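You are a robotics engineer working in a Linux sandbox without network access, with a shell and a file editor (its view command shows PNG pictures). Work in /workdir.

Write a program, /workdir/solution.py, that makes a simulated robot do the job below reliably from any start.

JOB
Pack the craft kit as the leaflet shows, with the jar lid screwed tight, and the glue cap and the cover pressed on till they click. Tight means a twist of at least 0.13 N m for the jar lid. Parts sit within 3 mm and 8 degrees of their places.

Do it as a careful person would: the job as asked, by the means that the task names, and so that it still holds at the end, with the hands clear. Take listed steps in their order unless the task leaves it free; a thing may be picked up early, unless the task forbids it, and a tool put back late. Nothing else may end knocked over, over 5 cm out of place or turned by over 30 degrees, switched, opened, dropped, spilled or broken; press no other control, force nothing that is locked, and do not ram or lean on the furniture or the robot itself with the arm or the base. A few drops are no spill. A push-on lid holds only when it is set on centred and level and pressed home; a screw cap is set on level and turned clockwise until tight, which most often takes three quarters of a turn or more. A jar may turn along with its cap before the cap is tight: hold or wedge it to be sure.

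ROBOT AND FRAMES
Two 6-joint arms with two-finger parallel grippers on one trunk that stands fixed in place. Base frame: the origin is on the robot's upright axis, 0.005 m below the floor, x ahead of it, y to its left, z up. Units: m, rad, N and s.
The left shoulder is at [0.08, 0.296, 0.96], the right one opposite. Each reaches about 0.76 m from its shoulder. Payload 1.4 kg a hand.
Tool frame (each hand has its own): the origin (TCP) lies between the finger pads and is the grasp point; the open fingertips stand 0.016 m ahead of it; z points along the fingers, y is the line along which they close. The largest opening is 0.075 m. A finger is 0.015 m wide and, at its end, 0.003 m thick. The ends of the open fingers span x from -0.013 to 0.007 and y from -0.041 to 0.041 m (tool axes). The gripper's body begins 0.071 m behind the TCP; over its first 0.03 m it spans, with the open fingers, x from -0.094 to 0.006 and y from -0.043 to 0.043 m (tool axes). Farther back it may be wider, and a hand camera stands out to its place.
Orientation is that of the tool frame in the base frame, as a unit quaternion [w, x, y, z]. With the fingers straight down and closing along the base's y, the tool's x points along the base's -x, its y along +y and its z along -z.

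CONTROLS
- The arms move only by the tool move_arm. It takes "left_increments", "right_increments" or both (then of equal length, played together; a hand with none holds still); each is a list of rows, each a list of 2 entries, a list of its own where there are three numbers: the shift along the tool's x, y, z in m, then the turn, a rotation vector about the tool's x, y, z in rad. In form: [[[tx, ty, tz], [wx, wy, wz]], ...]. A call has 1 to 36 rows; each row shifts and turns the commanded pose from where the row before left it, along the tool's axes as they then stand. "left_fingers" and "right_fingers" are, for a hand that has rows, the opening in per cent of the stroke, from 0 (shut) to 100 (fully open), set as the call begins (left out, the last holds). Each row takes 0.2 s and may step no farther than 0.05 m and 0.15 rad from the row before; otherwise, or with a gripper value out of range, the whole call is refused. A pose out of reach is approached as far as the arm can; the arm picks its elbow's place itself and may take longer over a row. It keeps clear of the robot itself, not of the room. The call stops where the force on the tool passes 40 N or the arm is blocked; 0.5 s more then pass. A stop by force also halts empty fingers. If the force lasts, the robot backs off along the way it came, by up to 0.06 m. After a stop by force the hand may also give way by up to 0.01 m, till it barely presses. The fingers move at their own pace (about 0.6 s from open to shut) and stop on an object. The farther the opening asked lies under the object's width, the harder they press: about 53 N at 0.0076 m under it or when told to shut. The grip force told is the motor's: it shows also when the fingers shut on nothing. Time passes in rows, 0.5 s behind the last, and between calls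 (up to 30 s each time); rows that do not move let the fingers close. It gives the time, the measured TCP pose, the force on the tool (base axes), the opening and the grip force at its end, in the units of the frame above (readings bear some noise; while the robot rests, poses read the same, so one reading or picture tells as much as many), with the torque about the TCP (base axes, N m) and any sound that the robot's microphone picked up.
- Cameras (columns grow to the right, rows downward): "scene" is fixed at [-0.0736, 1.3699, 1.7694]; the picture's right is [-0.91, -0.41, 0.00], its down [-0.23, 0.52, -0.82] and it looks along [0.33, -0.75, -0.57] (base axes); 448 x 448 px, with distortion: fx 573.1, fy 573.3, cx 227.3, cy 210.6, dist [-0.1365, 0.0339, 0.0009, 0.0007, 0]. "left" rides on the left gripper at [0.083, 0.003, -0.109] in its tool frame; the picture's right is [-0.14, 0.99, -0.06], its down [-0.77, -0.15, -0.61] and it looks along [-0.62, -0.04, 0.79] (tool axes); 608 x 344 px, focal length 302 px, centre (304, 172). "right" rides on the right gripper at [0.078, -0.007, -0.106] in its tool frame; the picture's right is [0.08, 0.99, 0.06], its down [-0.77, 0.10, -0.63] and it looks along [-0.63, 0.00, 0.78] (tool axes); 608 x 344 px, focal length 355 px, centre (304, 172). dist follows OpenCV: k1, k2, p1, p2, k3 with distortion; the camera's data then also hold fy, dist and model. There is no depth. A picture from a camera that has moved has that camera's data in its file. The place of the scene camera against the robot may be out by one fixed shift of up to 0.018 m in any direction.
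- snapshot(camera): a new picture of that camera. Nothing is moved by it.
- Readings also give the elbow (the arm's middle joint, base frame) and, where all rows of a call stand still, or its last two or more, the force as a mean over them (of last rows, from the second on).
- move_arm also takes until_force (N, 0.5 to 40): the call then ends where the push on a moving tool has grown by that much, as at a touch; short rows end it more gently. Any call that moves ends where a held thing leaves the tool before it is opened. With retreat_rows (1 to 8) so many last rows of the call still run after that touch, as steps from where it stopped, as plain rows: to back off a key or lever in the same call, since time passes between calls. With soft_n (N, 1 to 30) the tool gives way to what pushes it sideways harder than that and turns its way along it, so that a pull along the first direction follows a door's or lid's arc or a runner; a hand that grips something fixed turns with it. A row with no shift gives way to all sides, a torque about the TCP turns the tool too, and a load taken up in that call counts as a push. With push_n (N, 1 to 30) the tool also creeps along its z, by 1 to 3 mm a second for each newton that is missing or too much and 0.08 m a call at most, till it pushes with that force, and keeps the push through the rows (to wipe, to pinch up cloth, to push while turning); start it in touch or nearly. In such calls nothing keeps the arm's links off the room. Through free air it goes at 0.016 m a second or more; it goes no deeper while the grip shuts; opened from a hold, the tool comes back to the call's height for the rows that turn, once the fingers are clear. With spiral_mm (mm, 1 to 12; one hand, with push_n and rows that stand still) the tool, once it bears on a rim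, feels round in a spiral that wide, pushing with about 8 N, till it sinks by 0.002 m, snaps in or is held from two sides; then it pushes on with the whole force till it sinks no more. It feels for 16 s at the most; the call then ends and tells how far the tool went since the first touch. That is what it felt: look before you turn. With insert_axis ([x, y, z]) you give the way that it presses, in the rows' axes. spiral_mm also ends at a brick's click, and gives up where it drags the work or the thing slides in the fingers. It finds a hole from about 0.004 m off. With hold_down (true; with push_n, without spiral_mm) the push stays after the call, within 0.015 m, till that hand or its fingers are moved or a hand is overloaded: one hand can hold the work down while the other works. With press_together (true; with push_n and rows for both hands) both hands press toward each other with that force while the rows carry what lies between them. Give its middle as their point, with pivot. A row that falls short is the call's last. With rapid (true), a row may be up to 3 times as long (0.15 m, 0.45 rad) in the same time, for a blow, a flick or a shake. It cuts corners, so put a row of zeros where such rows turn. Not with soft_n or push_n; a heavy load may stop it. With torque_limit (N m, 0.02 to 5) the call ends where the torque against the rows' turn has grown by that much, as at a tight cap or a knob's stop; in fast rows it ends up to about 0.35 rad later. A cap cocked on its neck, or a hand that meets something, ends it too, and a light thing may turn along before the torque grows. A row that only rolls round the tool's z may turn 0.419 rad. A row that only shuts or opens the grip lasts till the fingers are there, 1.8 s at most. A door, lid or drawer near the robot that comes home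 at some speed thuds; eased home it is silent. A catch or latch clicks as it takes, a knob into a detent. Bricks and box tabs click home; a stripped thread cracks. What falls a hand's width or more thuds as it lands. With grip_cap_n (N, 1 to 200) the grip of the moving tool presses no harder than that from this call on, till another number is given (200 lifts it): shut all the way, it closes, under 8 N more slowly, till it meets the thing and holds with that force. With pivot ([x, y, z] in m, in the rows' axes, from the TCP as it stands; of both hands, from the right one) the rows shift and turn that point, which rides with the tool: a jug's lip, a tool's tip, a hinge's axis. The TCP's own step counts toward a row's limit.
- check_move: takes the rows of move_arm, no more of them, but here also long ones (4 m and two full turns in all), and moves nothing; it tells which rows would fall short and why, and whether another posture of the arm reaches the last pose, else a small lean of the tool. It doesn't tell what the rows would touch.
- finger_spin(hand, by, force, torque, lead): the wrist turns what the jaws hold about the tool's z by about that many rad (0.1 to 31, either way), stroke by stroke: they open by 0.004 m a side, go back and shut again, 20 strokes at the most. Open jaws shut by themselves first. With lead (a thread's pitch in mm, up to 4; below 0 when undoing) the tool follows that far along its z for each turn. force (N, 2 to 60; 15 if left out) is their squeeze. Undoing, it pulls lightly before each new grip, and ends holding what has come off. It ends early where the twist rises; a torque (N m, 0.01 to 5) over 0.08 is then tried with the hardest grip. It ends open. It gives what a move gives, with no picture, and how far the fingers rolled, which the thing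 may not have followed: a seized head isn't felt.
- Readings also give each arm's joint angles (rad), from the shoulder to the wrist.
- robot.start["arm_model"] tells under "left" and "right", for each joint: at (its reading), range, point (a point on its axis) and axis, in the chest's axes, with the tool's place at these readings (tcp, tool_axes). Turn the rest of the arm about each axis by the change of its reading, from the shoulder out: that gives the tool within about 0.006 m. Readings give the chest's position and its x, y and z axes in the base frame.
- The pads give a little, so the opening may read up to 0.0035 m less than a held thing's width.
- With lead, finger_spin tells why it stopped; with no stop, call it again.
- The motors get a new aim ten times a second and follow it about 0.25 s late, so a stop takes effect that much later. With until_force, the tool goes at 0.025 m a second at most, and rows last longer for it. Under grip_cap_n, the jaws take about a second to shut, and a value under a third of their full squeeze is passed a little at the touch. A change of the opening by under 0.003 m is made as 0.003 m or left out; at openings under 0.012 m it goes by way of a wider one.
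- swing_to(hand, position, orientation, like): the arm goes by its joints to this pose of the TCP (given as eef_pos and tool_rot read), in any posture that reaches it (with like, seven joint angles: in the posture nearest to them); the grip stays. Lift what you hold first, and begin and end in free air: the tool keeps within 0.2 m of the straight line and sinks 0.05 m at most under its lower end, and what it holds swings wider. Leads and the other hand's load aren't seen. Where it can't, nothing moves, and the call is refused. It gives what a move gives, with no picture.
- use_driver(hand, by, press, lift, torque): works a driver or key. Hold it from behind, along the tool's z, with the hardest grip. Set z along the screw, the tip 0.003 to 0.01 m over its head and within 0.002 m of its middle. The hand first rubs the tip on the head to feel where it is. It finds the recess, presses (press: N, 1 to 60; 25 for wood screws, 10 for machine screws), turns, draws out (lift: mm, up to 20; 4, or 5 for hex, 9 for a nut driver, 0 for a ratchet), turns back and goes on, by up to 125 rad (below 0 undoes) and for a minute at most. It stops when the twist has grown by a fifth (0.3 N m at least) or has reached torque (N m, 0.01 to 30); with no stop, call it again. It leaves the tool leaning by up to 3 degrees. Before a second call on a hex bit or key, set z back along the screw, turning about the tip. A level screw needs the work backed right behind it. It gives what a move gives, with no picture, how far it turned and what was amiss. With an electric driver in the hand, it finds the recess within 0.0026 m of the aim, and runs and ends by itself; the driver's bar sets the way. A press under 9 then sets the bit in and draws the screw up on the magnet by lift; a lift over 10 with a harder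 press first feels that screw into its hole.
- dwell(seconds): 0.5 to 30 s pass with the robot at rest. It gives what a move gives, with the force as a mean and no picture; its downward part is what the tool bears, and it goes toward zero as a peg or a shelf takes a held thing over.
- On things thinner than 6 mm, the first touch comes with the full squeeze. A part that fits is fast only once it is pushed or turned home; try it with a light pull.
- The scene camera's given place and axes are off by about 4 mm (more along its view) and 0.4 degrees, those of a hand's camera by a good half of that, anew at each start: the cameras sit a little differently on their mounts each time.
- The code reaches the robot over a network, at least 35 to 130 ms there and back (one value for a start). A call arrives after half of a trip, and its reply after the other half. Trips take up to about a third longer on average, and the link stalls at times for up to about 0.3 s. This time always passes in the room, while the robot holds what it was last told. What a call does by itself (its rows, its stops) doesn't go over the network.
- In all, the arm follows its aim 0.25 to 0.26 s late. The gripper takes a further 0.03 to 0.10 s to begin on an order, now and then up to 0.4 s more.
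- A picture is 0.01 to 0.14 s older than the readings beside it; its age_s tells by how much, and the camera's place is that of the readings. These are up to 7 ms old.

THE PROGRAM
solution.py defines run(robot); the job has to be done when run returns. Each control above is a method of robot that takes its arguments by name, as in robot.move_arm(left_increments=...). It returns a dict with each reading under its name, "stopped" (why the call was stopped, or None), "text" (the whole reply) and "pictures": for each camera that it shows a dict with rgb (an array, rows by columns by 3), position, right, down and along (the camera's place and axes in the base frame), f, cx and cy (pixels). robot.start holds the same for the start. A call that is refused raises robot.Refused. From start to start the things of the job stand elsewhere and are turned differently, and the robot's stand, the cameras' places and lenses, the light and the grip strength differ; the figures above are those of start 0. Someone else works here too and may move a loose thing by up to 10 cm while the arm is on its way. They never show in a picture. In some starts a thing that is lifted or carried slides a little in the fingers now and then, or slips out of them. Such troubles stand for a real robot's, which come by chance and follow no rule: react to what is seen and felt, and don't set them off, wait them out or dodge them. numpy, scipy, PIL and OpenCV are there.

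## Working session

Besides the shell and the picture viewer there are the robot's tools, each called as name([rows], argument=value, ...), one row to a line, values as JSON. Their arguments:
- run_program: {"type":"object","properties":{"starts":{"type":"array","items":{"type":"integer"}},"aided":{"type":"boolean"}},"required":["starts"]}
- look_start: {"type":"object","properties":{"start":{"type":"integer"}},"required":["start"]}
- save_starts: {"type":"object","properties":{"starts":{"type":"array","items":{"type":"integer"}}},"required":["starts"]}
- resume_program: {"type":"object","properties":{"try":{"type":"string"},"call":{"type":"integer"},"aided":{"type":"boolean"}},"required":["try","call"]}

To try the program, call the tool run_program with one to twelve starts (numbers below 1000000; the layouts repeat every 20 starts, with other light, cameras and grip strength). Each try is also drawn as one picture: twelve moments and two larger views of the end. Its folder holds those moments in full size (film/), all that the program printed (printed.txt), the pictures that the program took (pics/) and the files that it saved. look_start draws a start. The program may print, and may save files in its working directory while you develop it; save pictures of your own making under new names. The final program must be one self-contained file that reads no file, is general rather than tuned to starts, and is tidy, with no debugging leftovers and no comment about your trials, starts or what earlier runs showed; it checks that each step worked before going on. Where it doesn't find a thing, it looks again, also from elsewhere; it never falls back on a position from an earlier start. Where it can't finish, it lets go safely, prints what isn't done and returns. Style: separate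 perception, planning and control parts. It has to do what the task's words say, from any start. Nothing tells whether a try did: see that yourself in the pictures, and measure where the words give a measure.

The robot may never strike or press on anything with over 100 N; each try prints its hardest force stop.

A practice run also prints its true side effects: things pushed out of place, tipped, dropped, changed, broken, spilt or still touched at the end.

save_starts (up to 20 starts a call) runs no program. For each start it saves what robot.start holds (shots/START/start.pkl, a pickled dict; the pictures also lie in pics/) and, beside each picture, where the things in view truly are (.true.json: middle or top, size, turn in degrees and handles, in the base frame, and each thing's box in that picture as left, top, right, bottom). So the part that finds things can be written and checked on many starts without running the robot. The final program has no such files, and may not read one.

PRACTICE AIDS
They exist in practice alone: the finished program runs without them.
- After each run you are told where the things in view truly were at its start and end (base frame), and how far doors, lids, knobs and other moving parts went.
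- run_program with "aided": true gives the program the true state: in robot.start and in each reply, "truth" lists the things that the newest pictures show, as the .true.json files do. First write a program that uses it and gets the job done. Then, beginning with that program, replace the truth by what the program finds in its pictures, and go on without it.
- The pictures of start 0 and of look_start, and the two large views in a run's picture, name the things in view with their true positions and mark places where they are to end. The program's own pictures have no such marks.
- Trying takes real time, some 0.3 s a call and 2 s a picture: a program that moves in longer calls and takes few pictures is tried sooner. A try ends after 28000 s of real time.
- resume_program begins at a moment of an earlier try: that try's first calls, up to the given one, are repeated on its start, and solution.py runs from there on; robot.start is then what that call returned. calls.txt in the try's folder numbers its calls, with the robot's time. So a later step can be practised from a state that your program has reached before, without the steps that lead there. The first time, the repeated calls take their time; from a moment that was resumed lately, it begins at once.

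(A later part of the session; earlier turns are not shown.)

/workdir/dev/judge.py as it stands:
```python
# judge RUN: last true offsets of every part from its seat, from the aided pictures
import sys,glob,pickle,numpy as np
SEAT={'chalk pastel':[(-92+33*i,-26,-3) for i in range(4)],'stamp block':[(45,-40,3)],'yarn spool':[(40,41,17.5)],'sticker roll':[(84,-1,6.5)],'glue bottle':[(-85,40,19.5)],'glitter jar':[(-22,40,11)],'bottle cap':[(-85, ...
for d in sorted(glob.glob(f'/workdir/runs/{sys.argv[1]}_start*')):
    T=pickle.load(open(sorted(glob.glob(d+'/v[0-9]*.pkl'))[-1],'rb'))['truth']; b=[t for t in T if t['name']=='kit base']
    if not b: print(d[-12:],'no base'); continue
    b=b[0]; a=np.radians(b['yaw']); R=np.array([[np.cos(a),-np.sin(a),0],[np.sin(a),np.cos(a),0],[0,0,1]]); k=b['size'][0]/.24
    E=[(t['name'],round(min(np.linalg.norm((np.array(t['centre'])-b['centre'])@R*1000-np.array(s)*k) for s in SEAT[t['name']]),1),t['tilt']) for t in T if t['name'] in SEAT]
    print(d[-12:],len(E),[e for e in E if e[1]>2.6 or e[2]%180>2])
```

run_program(starts=[275,276,277,278,279,280,281,282,283,284,285,286], aided=true)

```text
start 275: the program ran to its end; ended at 814 s after 492 calls; force stops 0; side effects: none; picture: runs/064_start275/film.png
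truly, at the start (base frame, m): kit base middle [0.473, -0.04, 0.763], turned -86.0 degrees; chalk pastel middle [0.429, 0.267, 0.751], turned 172.0 degrees; chalk pastel middle [0.662, 0.132, 0.751], turned -119.0 degrees; chalk pastel middle [0.586, 0.252, 0.751], turned -133.0 degrees; chalk pastel middle [0.658, 0.336, 0.751], turned -97.0 degrees; glue bottle middle [0.294, -0.264, 0.773], turned 129.0 degrees; glitter jar middle [0.604, 0.084, 0.764], turned 111.0 degrees; yarn spool middle [0.605, -0.008, 0.764], turned -65.0 degrees; sticker roll middle [0.361, 0.267, 0.753], turned 143.0 degrees; stamp block middle [0.295, -0.306, 0.757], turned -86.0 degrees; bottle cap middle [0.524, 0.323, 0.753], turned 45.0 degrees; jar lid middle [0.293, -0.078, 0.749], turned -137.0 degrees; kit cover middle [0.465, -0.301, 0.793], turned 177.0 degrees
truly, at the end (base frame, m): kit base middle [0.392, 0.025, 0.763], turned -73.0 degrees; chalk pastel middle [0.342, 0.103, 0.76], turned 107.0 degrees; chalk pastel middle [0.351, 0.072, 0.76], turned -73.0 degrees; chalk pastel middle [0.362, 0.042, 0.76], turned -73.0 degrees; chalk pastel middle [0.371, 0.011, 0.76], turned -73.0 degrees; glue bottle middle [0.405, 0.115, 0.782], turned 101.0 degrees; glitter jar middle [0.423, 0.056, 0.774], turned 24.0 degrees; yarn spool middle [0.441, -0.001, 0.78], turned -86.0 degrees; sticker roll middle [0.415, -0.052, 0.77], turned 76.0 degrees; stamp block middle [0.368, -0.027, 0.766], turned -163.0 degrees; bottle cap middle [0.405, 0.115, 0.807], turned 33.0 degrees; jar lid middle [0.423, 0.056, 0.793], turned 20.0 degrees; kit cover middle [0.392, 0.025, 0.798], turned -73.0 degrees

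start 276: the program ran to its end; ended at 897 s after 564 calls; force stops 0; side effects: none; picture: runs/064_start276/film.png
truly, at the start (base frame, m): kit base middle [0.433, 0.037, 0.769], turned 22.0 degrees; chalk pastel middle [0.276, 0.16, 0.756], turned 115.0 degrees; chalk pastel middle [0.506, 0.187, 0.756], turned 111.0 degrees; chalk pastel middle [0.31, 0.304, 0.756], turned 148.0 degrees; chalk pastel middle [0.386, 0.297, 0.756], turned -127.0 degrees; glue bottle middle [0.312, -0.402, 0.779], turned 168.0 degrees; glitter jar middle [0.648, -0.001, 0.77], turned -127.0 degrees; yarn spool middle [0.323, -0.188, 0.77], turned -83.0 degrees; sticker roll middle [0.578, 0.22, 0.759], turned -164.0 degrees; stamp block middle [0.661, 0.068, 0.762], turned -120.0 degrees; bottle cap middle [0.614, 0.158, 0.759], turned -15.0 degrees; jar lid middle [0.349, -0.244, 0.754], turned -118.0 degrees; kit cover middle [0.501, -0.268, 0.799], turned 156.0 degrees
truly, at the end (base frame, m): kit base middle [0.388, 0.004, 0.769], turned 21.0 degrees; chalk pastel middle [0.312, -0.051, 0.766], turned 21.0 degrees; chalk pastel middle [0.343, -0.039, 0.766], turned 21.0 degrees; chalk pastel middle [0.373, -0.028, 0.766], turned 21.0 degrees; chalk pastel middle [0.404, -0.016, 0.766], turned -159.0 degrees; glue bottle middle [0.295, 0.012, 0.788], turned -164.0 degrees; glitter jar middle [0.353, 0.033, 0.78], turned 128.0 degrees; yarn spool middle [0.41, 0.056, 0.786], turned -66.0 degrees; sticker roll middle [0.465, 0.032, 0.776], turned 167.0 degrees; stamp block middle [0.444, -0.016, 0.772], turned -69.0 degrees; bottle cap middle [0.295, 0.012, 0.813], turned -93.0 degrees; jar lid middle [0.353, 0.033, 0.799], turned 3.0 degrees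; kit cover middle [0.388, 0.004, 0.804], turned -159.0 degrees

start 277: the program ran to its end; ended at 743 s after 467 calls; force stops 0; side effects: none; picture: runs/064_start277/film.png
truly, at the start (base frame, m): kit base middle [0.405, -0.136, 0.763], turned -83.0 degrees; chalk pastel middle [0.211, -0.072, 0.75], turned 46.0 degrees; chalk pastel middle [0.429, 0.109, 0.75], turned 60.0 degrees; chalk pastel middle [0.486, 0.098, 0.75], turned 154.0 degrees; chalk pastel middle [0.537, -0.041, 0.75], turned -38.0 degrees; glue bottle middle [0.231, 0.193, 0.772], turned 124.0 degrees; glitter jar middle [0.318, 0.166, 0.764], turned 92.0 degrees; yarn spool middle [0.207, -0.23, 0.763], turned -139.0 degrees; sticker roll middle [0.379, 0.026, 0.753], turned 156.0 degrees; stamp block middle [0.538, -0.135, 0.756], turned -2.0 degrees; bottle cap middle [0.252, 0.08, 0.753], turned -135.0 degrees; jar lid middle [0.293, -0.189, 0.749], turned 83.0 degrees; kit cover middle [0.39, -0.448, 0.792], turned -41.0 degrees; leaflet middle [0.726, -0.103, 0.882], turned -92.0 degrees
truly, at the end (base frame, m): kit base middle [0.416, -0.136, 0.763], turned -83.0 degrees; chalk pastel middle [0.38, -0.051, 0.76], turned 97.0 degrees; chalk pastel middle [0.384, -0.083, 0.76], turned 97.0 degrees; chalk pastel middle [0.387, -0.114, 0.76], turned 97.0 degrees; chalk pastel middle [0.392, -0.145, 0.76], turned -83.0 degrees; glue bottle middle [0.444, -0.05, 0.782], turned -124.0 degrees; glitter jar middle [0.451, -0.11, 0.774], turned -75.0 degrees; yarn spool middle [0.459, -0.17, 0.78], turned -89.0 degrees; sticker roll middle [0.425, -0.216, 0.769], turned 45.0 degrees; stamp block middle [0.383, -0.183, 0.766], turned 7.0 degrees; bottle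 cap middle [0.444, -0.05, 0.806], turned -111.0 degrees; jar lid middle [0.451, -0.11, 0.792], turned -96.0 degrees; kit cover middle [0.416, -0.136, 0.797], turned 97.0 degrees
the cover has moved

start 278: the program ran to its end; ended at 971 s after 607 calls; force stops 0; side effects: none; picture: runs/064_start278/film.png
truly, at the start (base frame, m): kit base middle [0.495, 0.14, 0.764], turned -37.0 degrees; chalk pastel middle [0.691, 0.133, 0.752], turned 119.0 degrees; chalk pastel middle [0.515, -0.231, 0.752], turned -118.0 degrees; chalk pastel middle [0.71, 0.017, 0.752], turned 36.0 degrees; chalk pastel middle [0.546, -0.111, 0.752], turned -164.0 degrees; glue bottle middle [0.352, 0.333, 0.774], turned -147.0 degrees; glitter jar middle [0.401, 0.057, 0.765], turned -148.0 degrees; yarn spool middle [0.456, -0.136, 0.765], turned -21.0 degrees; sticker roll middle [0.276, 0.159, 0.754], turned -147.0 degrees; stamp block middle [0.386, -0.032, 0.758], turned -8.0 degrees; bottle cap middle [0.274, 0.329, 0.754], turned -119.0 degrees; jar lid middle [0.18, 0.225, 0.75], turned -131.0 degrees; kit cover middle [0.747, -0.151, 0.794], turned -171.0 degrees; leaflet middle [0.734, 0.307, 0.872], turned -48.0 degrees
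truly, at the end (base frame, m): kit base middle [0.394, 0.027, 0.764], turned -51.0 degrees; chalk pastel middle [0.319, 0.081, 0.761], turned 129.0 degrees; chalk pastel middle [0.339, 0.056, 0.761], turned -51.0 degrees; chalk pastel middle [0.359, 0.031, 0.761], turned 129.0 degrees; chalk pastel middle [0.379, 0.005, 0.761], turned -51.0 degrees; glue bottle middle [0.373, 0.116, 0.783], turned -146.0 degrees; glitter jar middle [0.412, 0.068, 0.775], turned 89.0 degrees; yarn spool middle [0.45, 0.021, 0.782], turned -3.0 degrees; sticker roll middle [0.444, -0.037, 0.771], turned -128.0 degrees; stamp block middle [0.392, -0.032, 0.767], turned -51.0 degrees; bottle cap middle [0.373, 0.116, 0.808], turned -114.0 degrees; jar lid middle [0.412, 0.068, 0.794], turned 20.0 degrees; kit cover middle [0.394, 0.027, 0.799], turned -52.0 degrees
the grey chalk didn't come along

start 279: the program ran to its end; ended at 705 s after 458 calls; force stops 0; side effects: none; picture: runs/064_start279/film.png
truly, at the start (base frame, m): kit base middle [0.441, 0.102, 0.765], turned -70.0 degrees; chalk pastel middle [0.368, 0.263, 0.752], turned 29.0 degrees; chalk pastel middle [0.416, 0.511, 0.752], turned -107.0 degrees; chalk pastel middle [0.303, -0.129, 0.752], turned -38.0 degrees; chalk pastel middle [0.469, 0.26, 0.752], turned 100.0 degrees; glue bottle middle [0.314, 0.391, 0.774], turned -76.0 degrees; glitter jar middle [0.307, 0.25, 0.766], turned 115.0 degrees; yarn spool middle [0.582, 0.01, 0.765], turned 80.0 degrees; sticker roll middle [0.3, 0.12, 0.754], turned 131.0 degrees; stamp block middle [0.328, -0.333, 0.758], turned -83.0 degrees; bottle cap middle [0.242, 0.428, 0.754], turned -82.0 degrees; jar lid middle [0.441, 0.362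, 0.75], turned 143.0 degrees; kit cover middle [0.52, -0.209, 0.794], turned 79.0 degrees
truly, at the end (base frame, m): kit base middle [0.379, 0.042, 0.765], turned -71.0 degrees; chalk pastel middle [0.328, 0.118, 0.762], turned 109.0 degrees; chalk pastel middle [0.338, 0.088, 0.762], turned -71.0 degrees; chalk pastel middle [0.348, 0.057, 0.762], turned -71.0 degrees; chalk pastel middle [0.358, 0.027, 0.762], turned 109.0 degrees; glue bottle middle [0.39, 0.132, 0.783], turned -129.0 degrees; glitter jar middle [0.409, 0.075, 0.775], turned 96.0 degrees; yarn spool middle [0.428, 0.019, 0.781], turned 59.0 degrees; sticker roll middle [0.403, -0.035, 0.771], turned -42.0 degrees; stamp block middle [0.357, -0.012, 0.767], turned 19.0 degrees; bottle cap middle [0.39, 0.132, 0.808], turned -83.0 degrees; jar lid middle [0.409, 0.075, 0.794], turned 141.0 degrees; kit cover middle [0.379, 0.042, 0.799], turned 109.0 degrees

start 280: the program ran to its end; ended at 1101 s after 644 calls; force stops 0; side effects: none; picture: runs/064_start280/film.png
truly, at the start (base frame, m): kit base middle [0.588, 0.074, 0.764], turned -92.0 degrees; chalk pastel middle [0.464, 0.04, 0.752], turned -100.0 degrees; chalk pastel middle [0.415, -0.121, 0.752], turned 105.0 degrees; chalk pastel middle [0.414, 0.426, 0.752], turned 3.0 degrees; chalk pastel middle [0.472, 0.243, 0.752], turned -157.0 degrees; glue bottle middle [0.67, 0.228, 0.773], turned 165.0 degrees; glitter jar middle [0.417, 0.175, 0.765], turned -108.0 degrees; yarn spool middle [0.345, 0.202, 0.765], turned -150.0 degrees; sticker roll middle [0.47, -0.014, 0.754], turned 114.0 degrees; stamp block middle [0.578, 0.331, 0.758], turned -127.0 degrees; bottle cap middle [0.363, -0.214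, 0.754], turned -15.0 degrees; jar lid middle [0.78, -0.135, 0.75], turned 38.0 degrees; kit cover middle [0.546, -0.215, 0.793], turned -65.0 degrees
truly, at the end (base frame, m): kit base middle [0.393, 0.042, 0.764], turned -85.0 degrees; chalk pastel middle [0.36, 0.127, 0.762], turned -85.0 degrees; chalk pastel middle [0.363, 0.096, 0.762], turned -85.0 degrees; chalk pastel middle [0.366, 0.064, 0.762], turned 95.0 degrees; chalk pastel middle [0.37, 0.033, 0.762], turned -85.0 degrees; glue bottle middle [0.423, 0.126, 0.783], turned 120.0 degrees; glitter jar middle [0.429, 0.066, 0.775], turned -163.0 degrees; yarn spool middle [0.435, 0.007, 0.781], turned -171.0 degrees; sticker roll middle [0.4, -0.037, 0.771], turned 66.0 degrees; stamp block middle [0.36, -0.004, 0.767], turned 95.0 degrees; bottle cap middle [0.423, 0.126, 0.807], turned 41.0 degrees; jar lid middle [0.429, 0.066, 0.793], turned -28.0 degrees; kit cover middle [0.393, 0.042, 0.798], turned -84.0 degrees

start 281: the program ran to its end; ended at 860 s after 566 calls; force stops 0; side effects: none; picture: runs/064_start281/film.png
truly, at the start (base frame, m): kit base middle [0.67, 0.087, 0.75], turned 104.0 degrees; chalk pastel middle [0.457, 0.024, 0.737], turned -156.0 degrees; chalk pastel middle [0.414, -0.068, 0.737], turned -64.0 degrees; chalk pastel middle [0.431, 0.273, 0.737], turned 19.0 degrees; chalk pastel middle [0.641, 0.495, 0.737], turned 26.0 degrees; glue bottle middle [0.595, 0.357, 0.759], turned -99.0 degrees; glitter jar middle [0.58, 0.266, 0.751], turned 36.0 degrees; yarn spool middle [0.401, 0.384, 0.75], turned -160.0 degrees; sticker roll middle [0.504, 0.316, 0.74], turned 36.0 degrees; stamp block middle [0.457, 0.208, 0.743], turned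 38.0 degrees; bottle cap middle [0.442, 0.106, 0.74], turned -85.0 degrees; jar lid middle [0.383, -0.127, 0.736], turned -29.0 degrees; kit cover middle [0.582, -0.214, 0.778], turned 106.0 degrees
truly, at the end (base frame, m): kit base middle [0.439, 0.031, 0.75], turned 83.0 degrees; chalk pastel middle [0.454, -0.058, 0.747], turned -97.0 degrees; chalk pastel middle [0.458, -0.027, 0.747], turned -97.0 degrees; chalk pastel middle [0.46, 0.004, 0.747], turned 83.0 degrees; chalk pastel middle [0.464, 0.035, 0.747], turned -97.0 degrees; glue bottle middle [0.392, -0.044, 0.768], turned -148.0 degrees; glitter jar middle [0.399, 0.015, 0.76], turned -46.0 degrees; yarn spool middle [0.405, 0.074, 0.766], turned 140.0 degrees; sticker roll middle [0.45, 0.109, 0.756], turned 15.0 degrees; stamp block middle [0.482, 0.069, 0.753], turned 83.0 degrees; bottle cap middle [0.392, -0.044, 0.792], turned -100.0 degrees; jar lid middle [0.399, 0.015, 0.778], turned -114.0 degrees; kit cover middle [0.439, 0.031, 0.783], turned -97.0 degrees
stopped in row 6 (right hand): the held thing left the tool; the commanded pose is now the measured one

start 282: the program ran to its end; ended at 1003 s after 648 calls; force stops 1, the hardest at 42 N; side effects: none; picture: runs/064_start282/film.png
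truly, at the start (base frame, m): kit base middle [0.583, -0.236, 0.753], turned -96.0 degrees; chalk pastel middle [0.593, 0.182, 0.741], turned 132.0 degrees; chalk pastel middle [0.376, -0.089, 0.741], turned 176.0 degrees; chalk pastel middle [0.589, 0.271, 0.741], turned -14.0 degrees; chalk pastel middle [0.503, -0.015, 0.741], turned -39.0 degrees; glue bottle middle [0.431, -0.175, 0.762], turned -92.0 degrees; glitter jar middle [0.491, 0.155, 0.754], turned 180.0 degrees; yarn spool middle [0.392, -0.269, 0.754], turned 132.0 degrees; sticker roll middle [0.714, -0.361, 0.743], turned -72.0 degrees; stamp block middle [0.472, 0.047, 0.746], turned 129.0 degrees; bottle cap middle [0.68, -0.081, 0.743], turned 85.0 degrees; jar lid middle [0.415, -0.388, 0.739], turned 176.0 degrees; kit cover middle [0.477, -0.506, 0.782], turned -12.0 degrees; venus ball middle [0.533, 0.451, 0.759], turned -104.0 degrees; neptune ball middle [0.509, 0.583, 0.762], turned -127.0 degrees; saturn ball middle [0.594, 0.457, 0.763], turned -97.0 degrees
truly, at the end (base frame, m): kit base middle [0.431, -0.283, 0.753], turned -95.0 degrees; chalk pastel middle [0.414, -0.194, 0.75], turned 85.0 degrees; chalk pastel middle [0.411, -0.226, 0.75], turned 85.0 degrees; chalk pastel middle [0.409, -0.257, 0.75], turned -95.0 degrees; chalk pastel middle [0.406, -0.288, 0.75], turned -95.0 degrees; glue bottle middle [0.476, -0.207, 0.772], turned -99.0 degrees; glitter jar middle [0.47, -0.266, 0.764], turned 68.0 degrees; yarn spool middle [0.466, -0.325, 0.77], turned 152.0 degrees; sticker roll middle [0.423, -0.362, 0.759], turned 150.0 degrees; stamp block middle [0.389, -0.323, 0.756], turned 85.0 degrees; bottle cap middle [0.476, -0.207, 0.796], turned 75.0 degrees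; jar lid middle [0.47, -0.266, 0.782], turned -26.0 degrees; kit cover middle [0.431, -0.283, 0.787], turned 85.0 degrees; venus ball middle [0.533, 0.451, 0.759], turned -104.0 degrees
the base has moved
stopped in row 4 (right hand): the force on the tool passed its limit at 42 N (the readings are from after the stop); the commanded pose is now the measured one

start 283: the program ran to its end; ended at 993 s after 632 calls; force stops 0; side effects: none; picture: runs/064_start283/film.png
truly, at the start (base frame, m): kit base middle [0.554, -0.046, 0.751], turned -105.0 degrees; chalk pastel middle [0.544, 0.186, 0.738], turned -51.0 degrees; chalk pastel middle [0.772, 0.232, 0.738], turned 174.0 degrees; chalk pastel middle [0.36, 0.039, 0.738], turned 139.0 degrees; chalk pastel middle [0.415, -0.063, 0.738], turned 1.0 degrees; glue bottle middle [0.466, 0.218, 0.76], turned 70.0 degrees; glitter jar middle [0.389, 0.314, 0.752], turned -26.0 degrees; yarn spool middle [0.455, 0.042, 0.751], turned -99.0 degrees; sticker roll middle [0.384, 0.173, 0.741], turned -115.0 degrees; stamp block middle [0.602, 0.125, 0.744], turned -82.0 degrees; bottle cap middle [0.413, -0.215, 0.741], turned 177.0 degrees; jar lid middle [0.572, 0.293, 0.736], turned 102.0 degrees; kit cover middle [0.548, -0.411, 0.779], turned -13.0 degrees; venus ball middle [0.492, 0.563, 0.757], turned -109.0 degrees; neptune ball middle [0.468, 0.659, 0.759], turned -66.0 degrees; saturn ball middle [0.553, 0.554, 0.761], turned -93.0 degrees
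truly, at the end (base frame, m): kit base middle [0.396, 0.055, 0.751], turned -92.0 degrees; chalk pastel middle [0.375, 0.143, 0.748], turned -92.0 degrees; chalk pastel middle [0.373, 0.112, 0.748], turned -92.0 degrees; chalk pastel middle [0.373, 0.08, 0.748], turned -92.0 degrees; chalk pastel middle [0.371, 0.05, 0.748], turned -92.0 degrees; glue bottle middle [0.437, 0.134, 0.769], turned 73.0 degrees; glitter jar middle [0.435, 0.074, 0.761], turned -95.0 degrees; yarn spool middle [0.433, 0.015, 0.767], turned -106.0 degrees; sticker roll middle [0.392, -0.024, 0.757], turned -157.0 degrees; stamp block middle [0.357, 0.014, 0.753], turned 178.0 degrees; bottle cap middle [0.437, 0.134, 0.793], turned 177.0 degrees; jar lid middle [0.435, 0.074, 0.779], turned -45.0 degrees; kit cover middle [0.396, 0.055, 0.784], turned 88.0 degrees
the grey chalk isn't where it was

start 284: the program ran to its end; ended at 906 s after 566 calls; force stops 0; side effects: none; picture: runs/064_start284/film.png
truly, at the start (base frame, m): kit base middle [0.612, 0.111, 0.765], turned 10.0 degrees; chalk pastel middle [0.658, 0.359, 0.753], turned -168.0 degrees; chalk pastel middle [0.521, 0.261, 0.753], turned 99.0 degrees; chalk pastel middle [0.431, 0.079, 0.753], turned -91.0 degrees; chalk pastel middle [0.395, 0.152, 0.753], turned 123.0 degrees; glue bottle middle [0.597, 0.229, 0.774], turned -161.0 degrees; glitter jar middle [0.436, 0.26, 0.766], turned -138.0 degrees; yarn spool middle [0.56, -0.446, 0.766], turned -168.0 degrees; sticker roll middle [0.414, -0.141, 0.755], turned 144.0 degrees; stamp block middle [0.465, 0.362, 0.759], turned -171.0 degrees; bottle cap middle [0.446, 0.181, 0.755], turned -48.0 degrees; jar lid middle [0.512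, -0.159, 0.751], turned 85.0 degrees; kit cover middle [0.631, -0.258, 0.794], turned -62.0 degrees; saturn ball middle [0.537, 0.561, 0.775], turned -88.0 degrees
truly, at the end (base frame, m): kit base middle [0.435, 0.026, 0.765], turned -1.0 degrees; chalk pastel middle [0.349, 0.003, 0.763], turned -1.0 degrees; chalk pastel middle [0.38, 0.003, 0.763], turned -1.0 degrees; chalk pastel middle [0.411, 0.003, 0.763], turned 179.0 degrees; chalk pastel middle [0.442, 0.002, 0.763], turned -1.0 degrees; glue bottle middle [0.355, 0.066, 0.784], turned 176.0 degrees; glitter jar middle [0.414, 0.064, 0.776], turned 80.0 degrees; yarn spool middle [0.473, 0.064, 0.782], turned -104.0 degrees; sticker roll middle [0.514, 0.024, 0.772], turned -158.0 degrees; stamp block middle [0.478, -0.011, 0.768], turned 179.0 degrees; bottle cap middle [0.355, 0.066, 0.808], turned -61.0 degrees; jar lid middle [0.414, 0.064, 0.794], turned -15.0 degrees; kit cover middle [0.435, 0.026, 0.799], turned 0.0 degrees
stopped in row 5 (right hand): the held thing left the tool; the commanded pose is now the measured one

start 285: the program ran to its end; ended at 754 s after 483 calls; force stops 0; side effects: none; picture: runs/064_start285/film.png
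truly, at the start (base frame, m): kit base middle [0.503, -0.013, 0.752], turned -167.0 degrees; chalk pastel middle [0.327, 0.002, 0.74], turned 116.0 degrees; chalk pastel middle [0.429, -0.195, 0.74], turned -124.0 degrees; chalk pastel middle [0.343, 0.072, 0.74], turned -122.0 degrees; chalk pastel middle [0.299, 0.201, 0.74], turned 121.0 degrees; glue bottle middle [0.387, 0.363, 0.761], turned 113.0 degrees; glitter jar middle [0.646, -0.13, 0.753], turned 131.0 degrees; yarn spool middle [0.627, 0.141, 0.752], turned 134.0 degrees; sticker roll middle [0.533, 0.372, 0.742], turned -45.0 degrees; stamp block middle [0.422, 0.1, 0.745], turned 132.0 degrees; bottle cap middle [0.531, -0.225, 0.742], turned -46.0 degrees; jar lid middle [0.497, -0.134, 0.738], turned -4.0 degrees; kit cover middle [0.602, -0.323, 0.781], turned -137.0 degrees
truly, at the end (base frame, m): kit base middle [0.399, -0.037, 0.752], turned -167.0 degrees; chalk pastel middle [0.478, 0.008, 0.749], turned 13.0 degrees; chalk pastel middle [0.448, 0.0, 0.749], turned 13.0 degrees; chalk pastel middle [0.417, -0.007, 0.749], turned -167.0 degrees; chalk pastel middle [0.387, -0.015, 0.749], turned 13.0 degrees; glue bottle middle [0.487, -0.055, 0.771], turned 65.0 degrees; glitter jar middle [0.428, -0.07, 0.763], turned 170.0 degrees; yarn spool middle [0.37, -0.084, 0.769], turned 62.0 degrees; sticker roll middle [0.322, -0.055, 0.758], turned -126.0 degrees; stamp block middle [0.349, -0.011, 0.755], turned -167.0 degrees; bottle cap middle [0.487, -0.055, 0.795], turned -27.0 degrees; jar lid middle [0.428, -0.07, 0.781], turned -161.0 degrees; kit cover middle [0.399, -0.037, 0.786], turned -166.0 degrees

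start 286: the program ran to its end; ended at 928 s after 594 calls; force stops 0; side effects: none; picture: runs/064_start286/film.png
truly, at the start (base frame, m): kit base middle [0.497, 0.026, 0.767], turned -136.0 degrees; chalk pastel middle [0.522, 0.196, 0.755], turned 6.0 degrees; chalk pastel middle [0.388, 0.413, 0.755], turned -123.0 degrees; chalk pastel middle [0.361, 0.239, 0.755], turned 172.0 degrees; chalk pastel middle [0.287, -0.067, 0.755], turned -83.0 degrees; glue bottle middle [0.362, -0.269, 0.776], turned 129.0 degrees; glitter jar middle [0.347, 0.14, 0.768], turned -109.0 degrees; yarn spool middle [0.608, 0.163, 0.768], turned 56.0 degrees; sticker roll middle [0.406, -0.213, 0.757], turned -19.0 degrees; stamp block middle [0.591, 0.311, 0.761], turned -56.0 degrees; bottle cap middle [0.46, 0.188, 0.757], turned -178.0 degrees; jar lid middle [0.267, 0.385, 0.753], turned 83.0 degrees; kit cover middle [0.564, -0.295, 0.795], turned 141.0 degrees; leaflet middle [0.747, 0.161, 0.88], turned -86.0 degrees
truly, at the end (base frame, m): kit base middle [0.367, -0.046, 0.767], turned -112.0 degrees; chalk pastel middle [0.376, 0.042, 0.764], turned 68.0 degrees; chalk pastel middle [0.365, 0.013, 0.764], turned -112.0 degrees; chalk pastel middle [0.353, -0.015, 0.764], turned -112.0 degrees; chalk pastel middle [0.343, -0.044, 0.764], turned -112.0 degrees; glue bottle middle [0.431, 0.013, 0.785], turned 153.0 degrees; glitter jar middle [0.409, -0.042, 0.777], turned -178.0 degrees; yarn spool middle [0.388, -0.095, 0.783], turned -27.0 degrees; sticker roll middle [0.338, -0.118, 0.773], turned 72.0 degrees; stamp block middle [0.317, -0.071, 0.77], turned 158.0 degrees; bottle cap middle [0.431, 0.013, 0.809], turned 116.0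 degrees; jar lid middle [0.409, -0.042, 0.795], turned 8.0 degrees; kit cover middle [0.367, -0.046, 0.8], turned -112.0 degrees
lost sight of the spool or its seat
```

```bash
cd /workdir && W=150 dev/summ 064 | head -90; python dev/judge.py 064 | tail -12
```

```text
== 064_start275 moves 20 gauges 44 sunk 13
1288:END [] cpu100
== 064_start276 moves 22 gauges 59 sunk 15
1460:END [] cpu103
== 064_start277 moves 18 gauges 51 sunk 13
1131:SETBACK the cover has moved
1238:END [] cpu96
== 064_start278 moves 26 gauges 51 sunk 13
364:SETBACK the grey chalk didn't come along 0
1432:END [] cpu122
== 064_start279 moves 18 gauges 47 sunk 13
1188:END [] cpu91
== 064_start280 moves 32 gauges 47 sunk 13
1484: DOUBT pink chalk False TRUE [0.2 0. ] z[-0.5 14.5] tilt0 yaw0.0
1570:END [] cpu144
== 064_start281 moves 23 gauges 50 sunk 13
1132: DOUBT sticker roll False TRUE [-0.7 -0.5] z[-0.1 18.9] tilt0 yaw-67.0
1171:  !#514 move r n17 t771.7 [ 501.7 -153.9  915.4] F [1.7 0.4 0.9] Mz 0.0 o 0.0  stopped in row 6 (right hand): the held thing left the tool; the c
1172:SETBACK stopped in row 6 (right hand): the held thing left the tool; the commanded pose is now the measured one
1340:END [] cpu99
== 064_start282 moves 29 gauges 47 sunk 13
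229:SETBACK the base has moved
1706:  !#572 move r n10 t886.5 [ 468.1 -268.   793.5] F [ 5.1  0.  15.3] Mz -0.02 o 0.0342 {'torque_limit': 0.22} stops so far: 1, the hardest at 42 N
1707:SETBACK stopped in row 4 (right hand): the force on the tool passed its limit at 42 N (the readings are from after the stop); the commanded pose 
1895:END [] cpu116
== 064_start283 moves 27 gauges 55 sunk 14
110:SETBACK the grey chalk isn't where it was
385: DOUBT yellow chalk False TRUE [-30.8   1.1] z[ 0.5 14.5] tilt0 yaw0.0
1509:END [] cpu113
== 064_start284 moves 22 gauges 52 sunk 13
799:  !#275 move r n13 t420.3 [451.5 -88.1 838.6] F [0.5 0.8 0.5] Mz 0.0 o 0.0  stopped in row 5 (right hand): the held thing left the tool; the comma
800:SETBACK stopped in row 5 (right hand): the held thing left the tool; the commanded pose is now the measured one
1565:END [] cpu108
== 064_start285 moves 20 gauges 43 sunk 13
1155:END [] cpu89
== 064_start286 moves 21 gauges 58 sunk 15
614:SETBACK lost sight of the spool or its seat
1493:END [] cpu114
064_start275 12 []
064_start276 12 []
064_start277 12 []
064_start278 12 []
064_start279 12 []
064_start280 12 []
064_start281 12 [('kit cover', np.float64(3.6), 1)]
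064_start282 12 []
064_start283 12 []
064_start284 12 []
064_start285 12 []
064_start286 12 []
```

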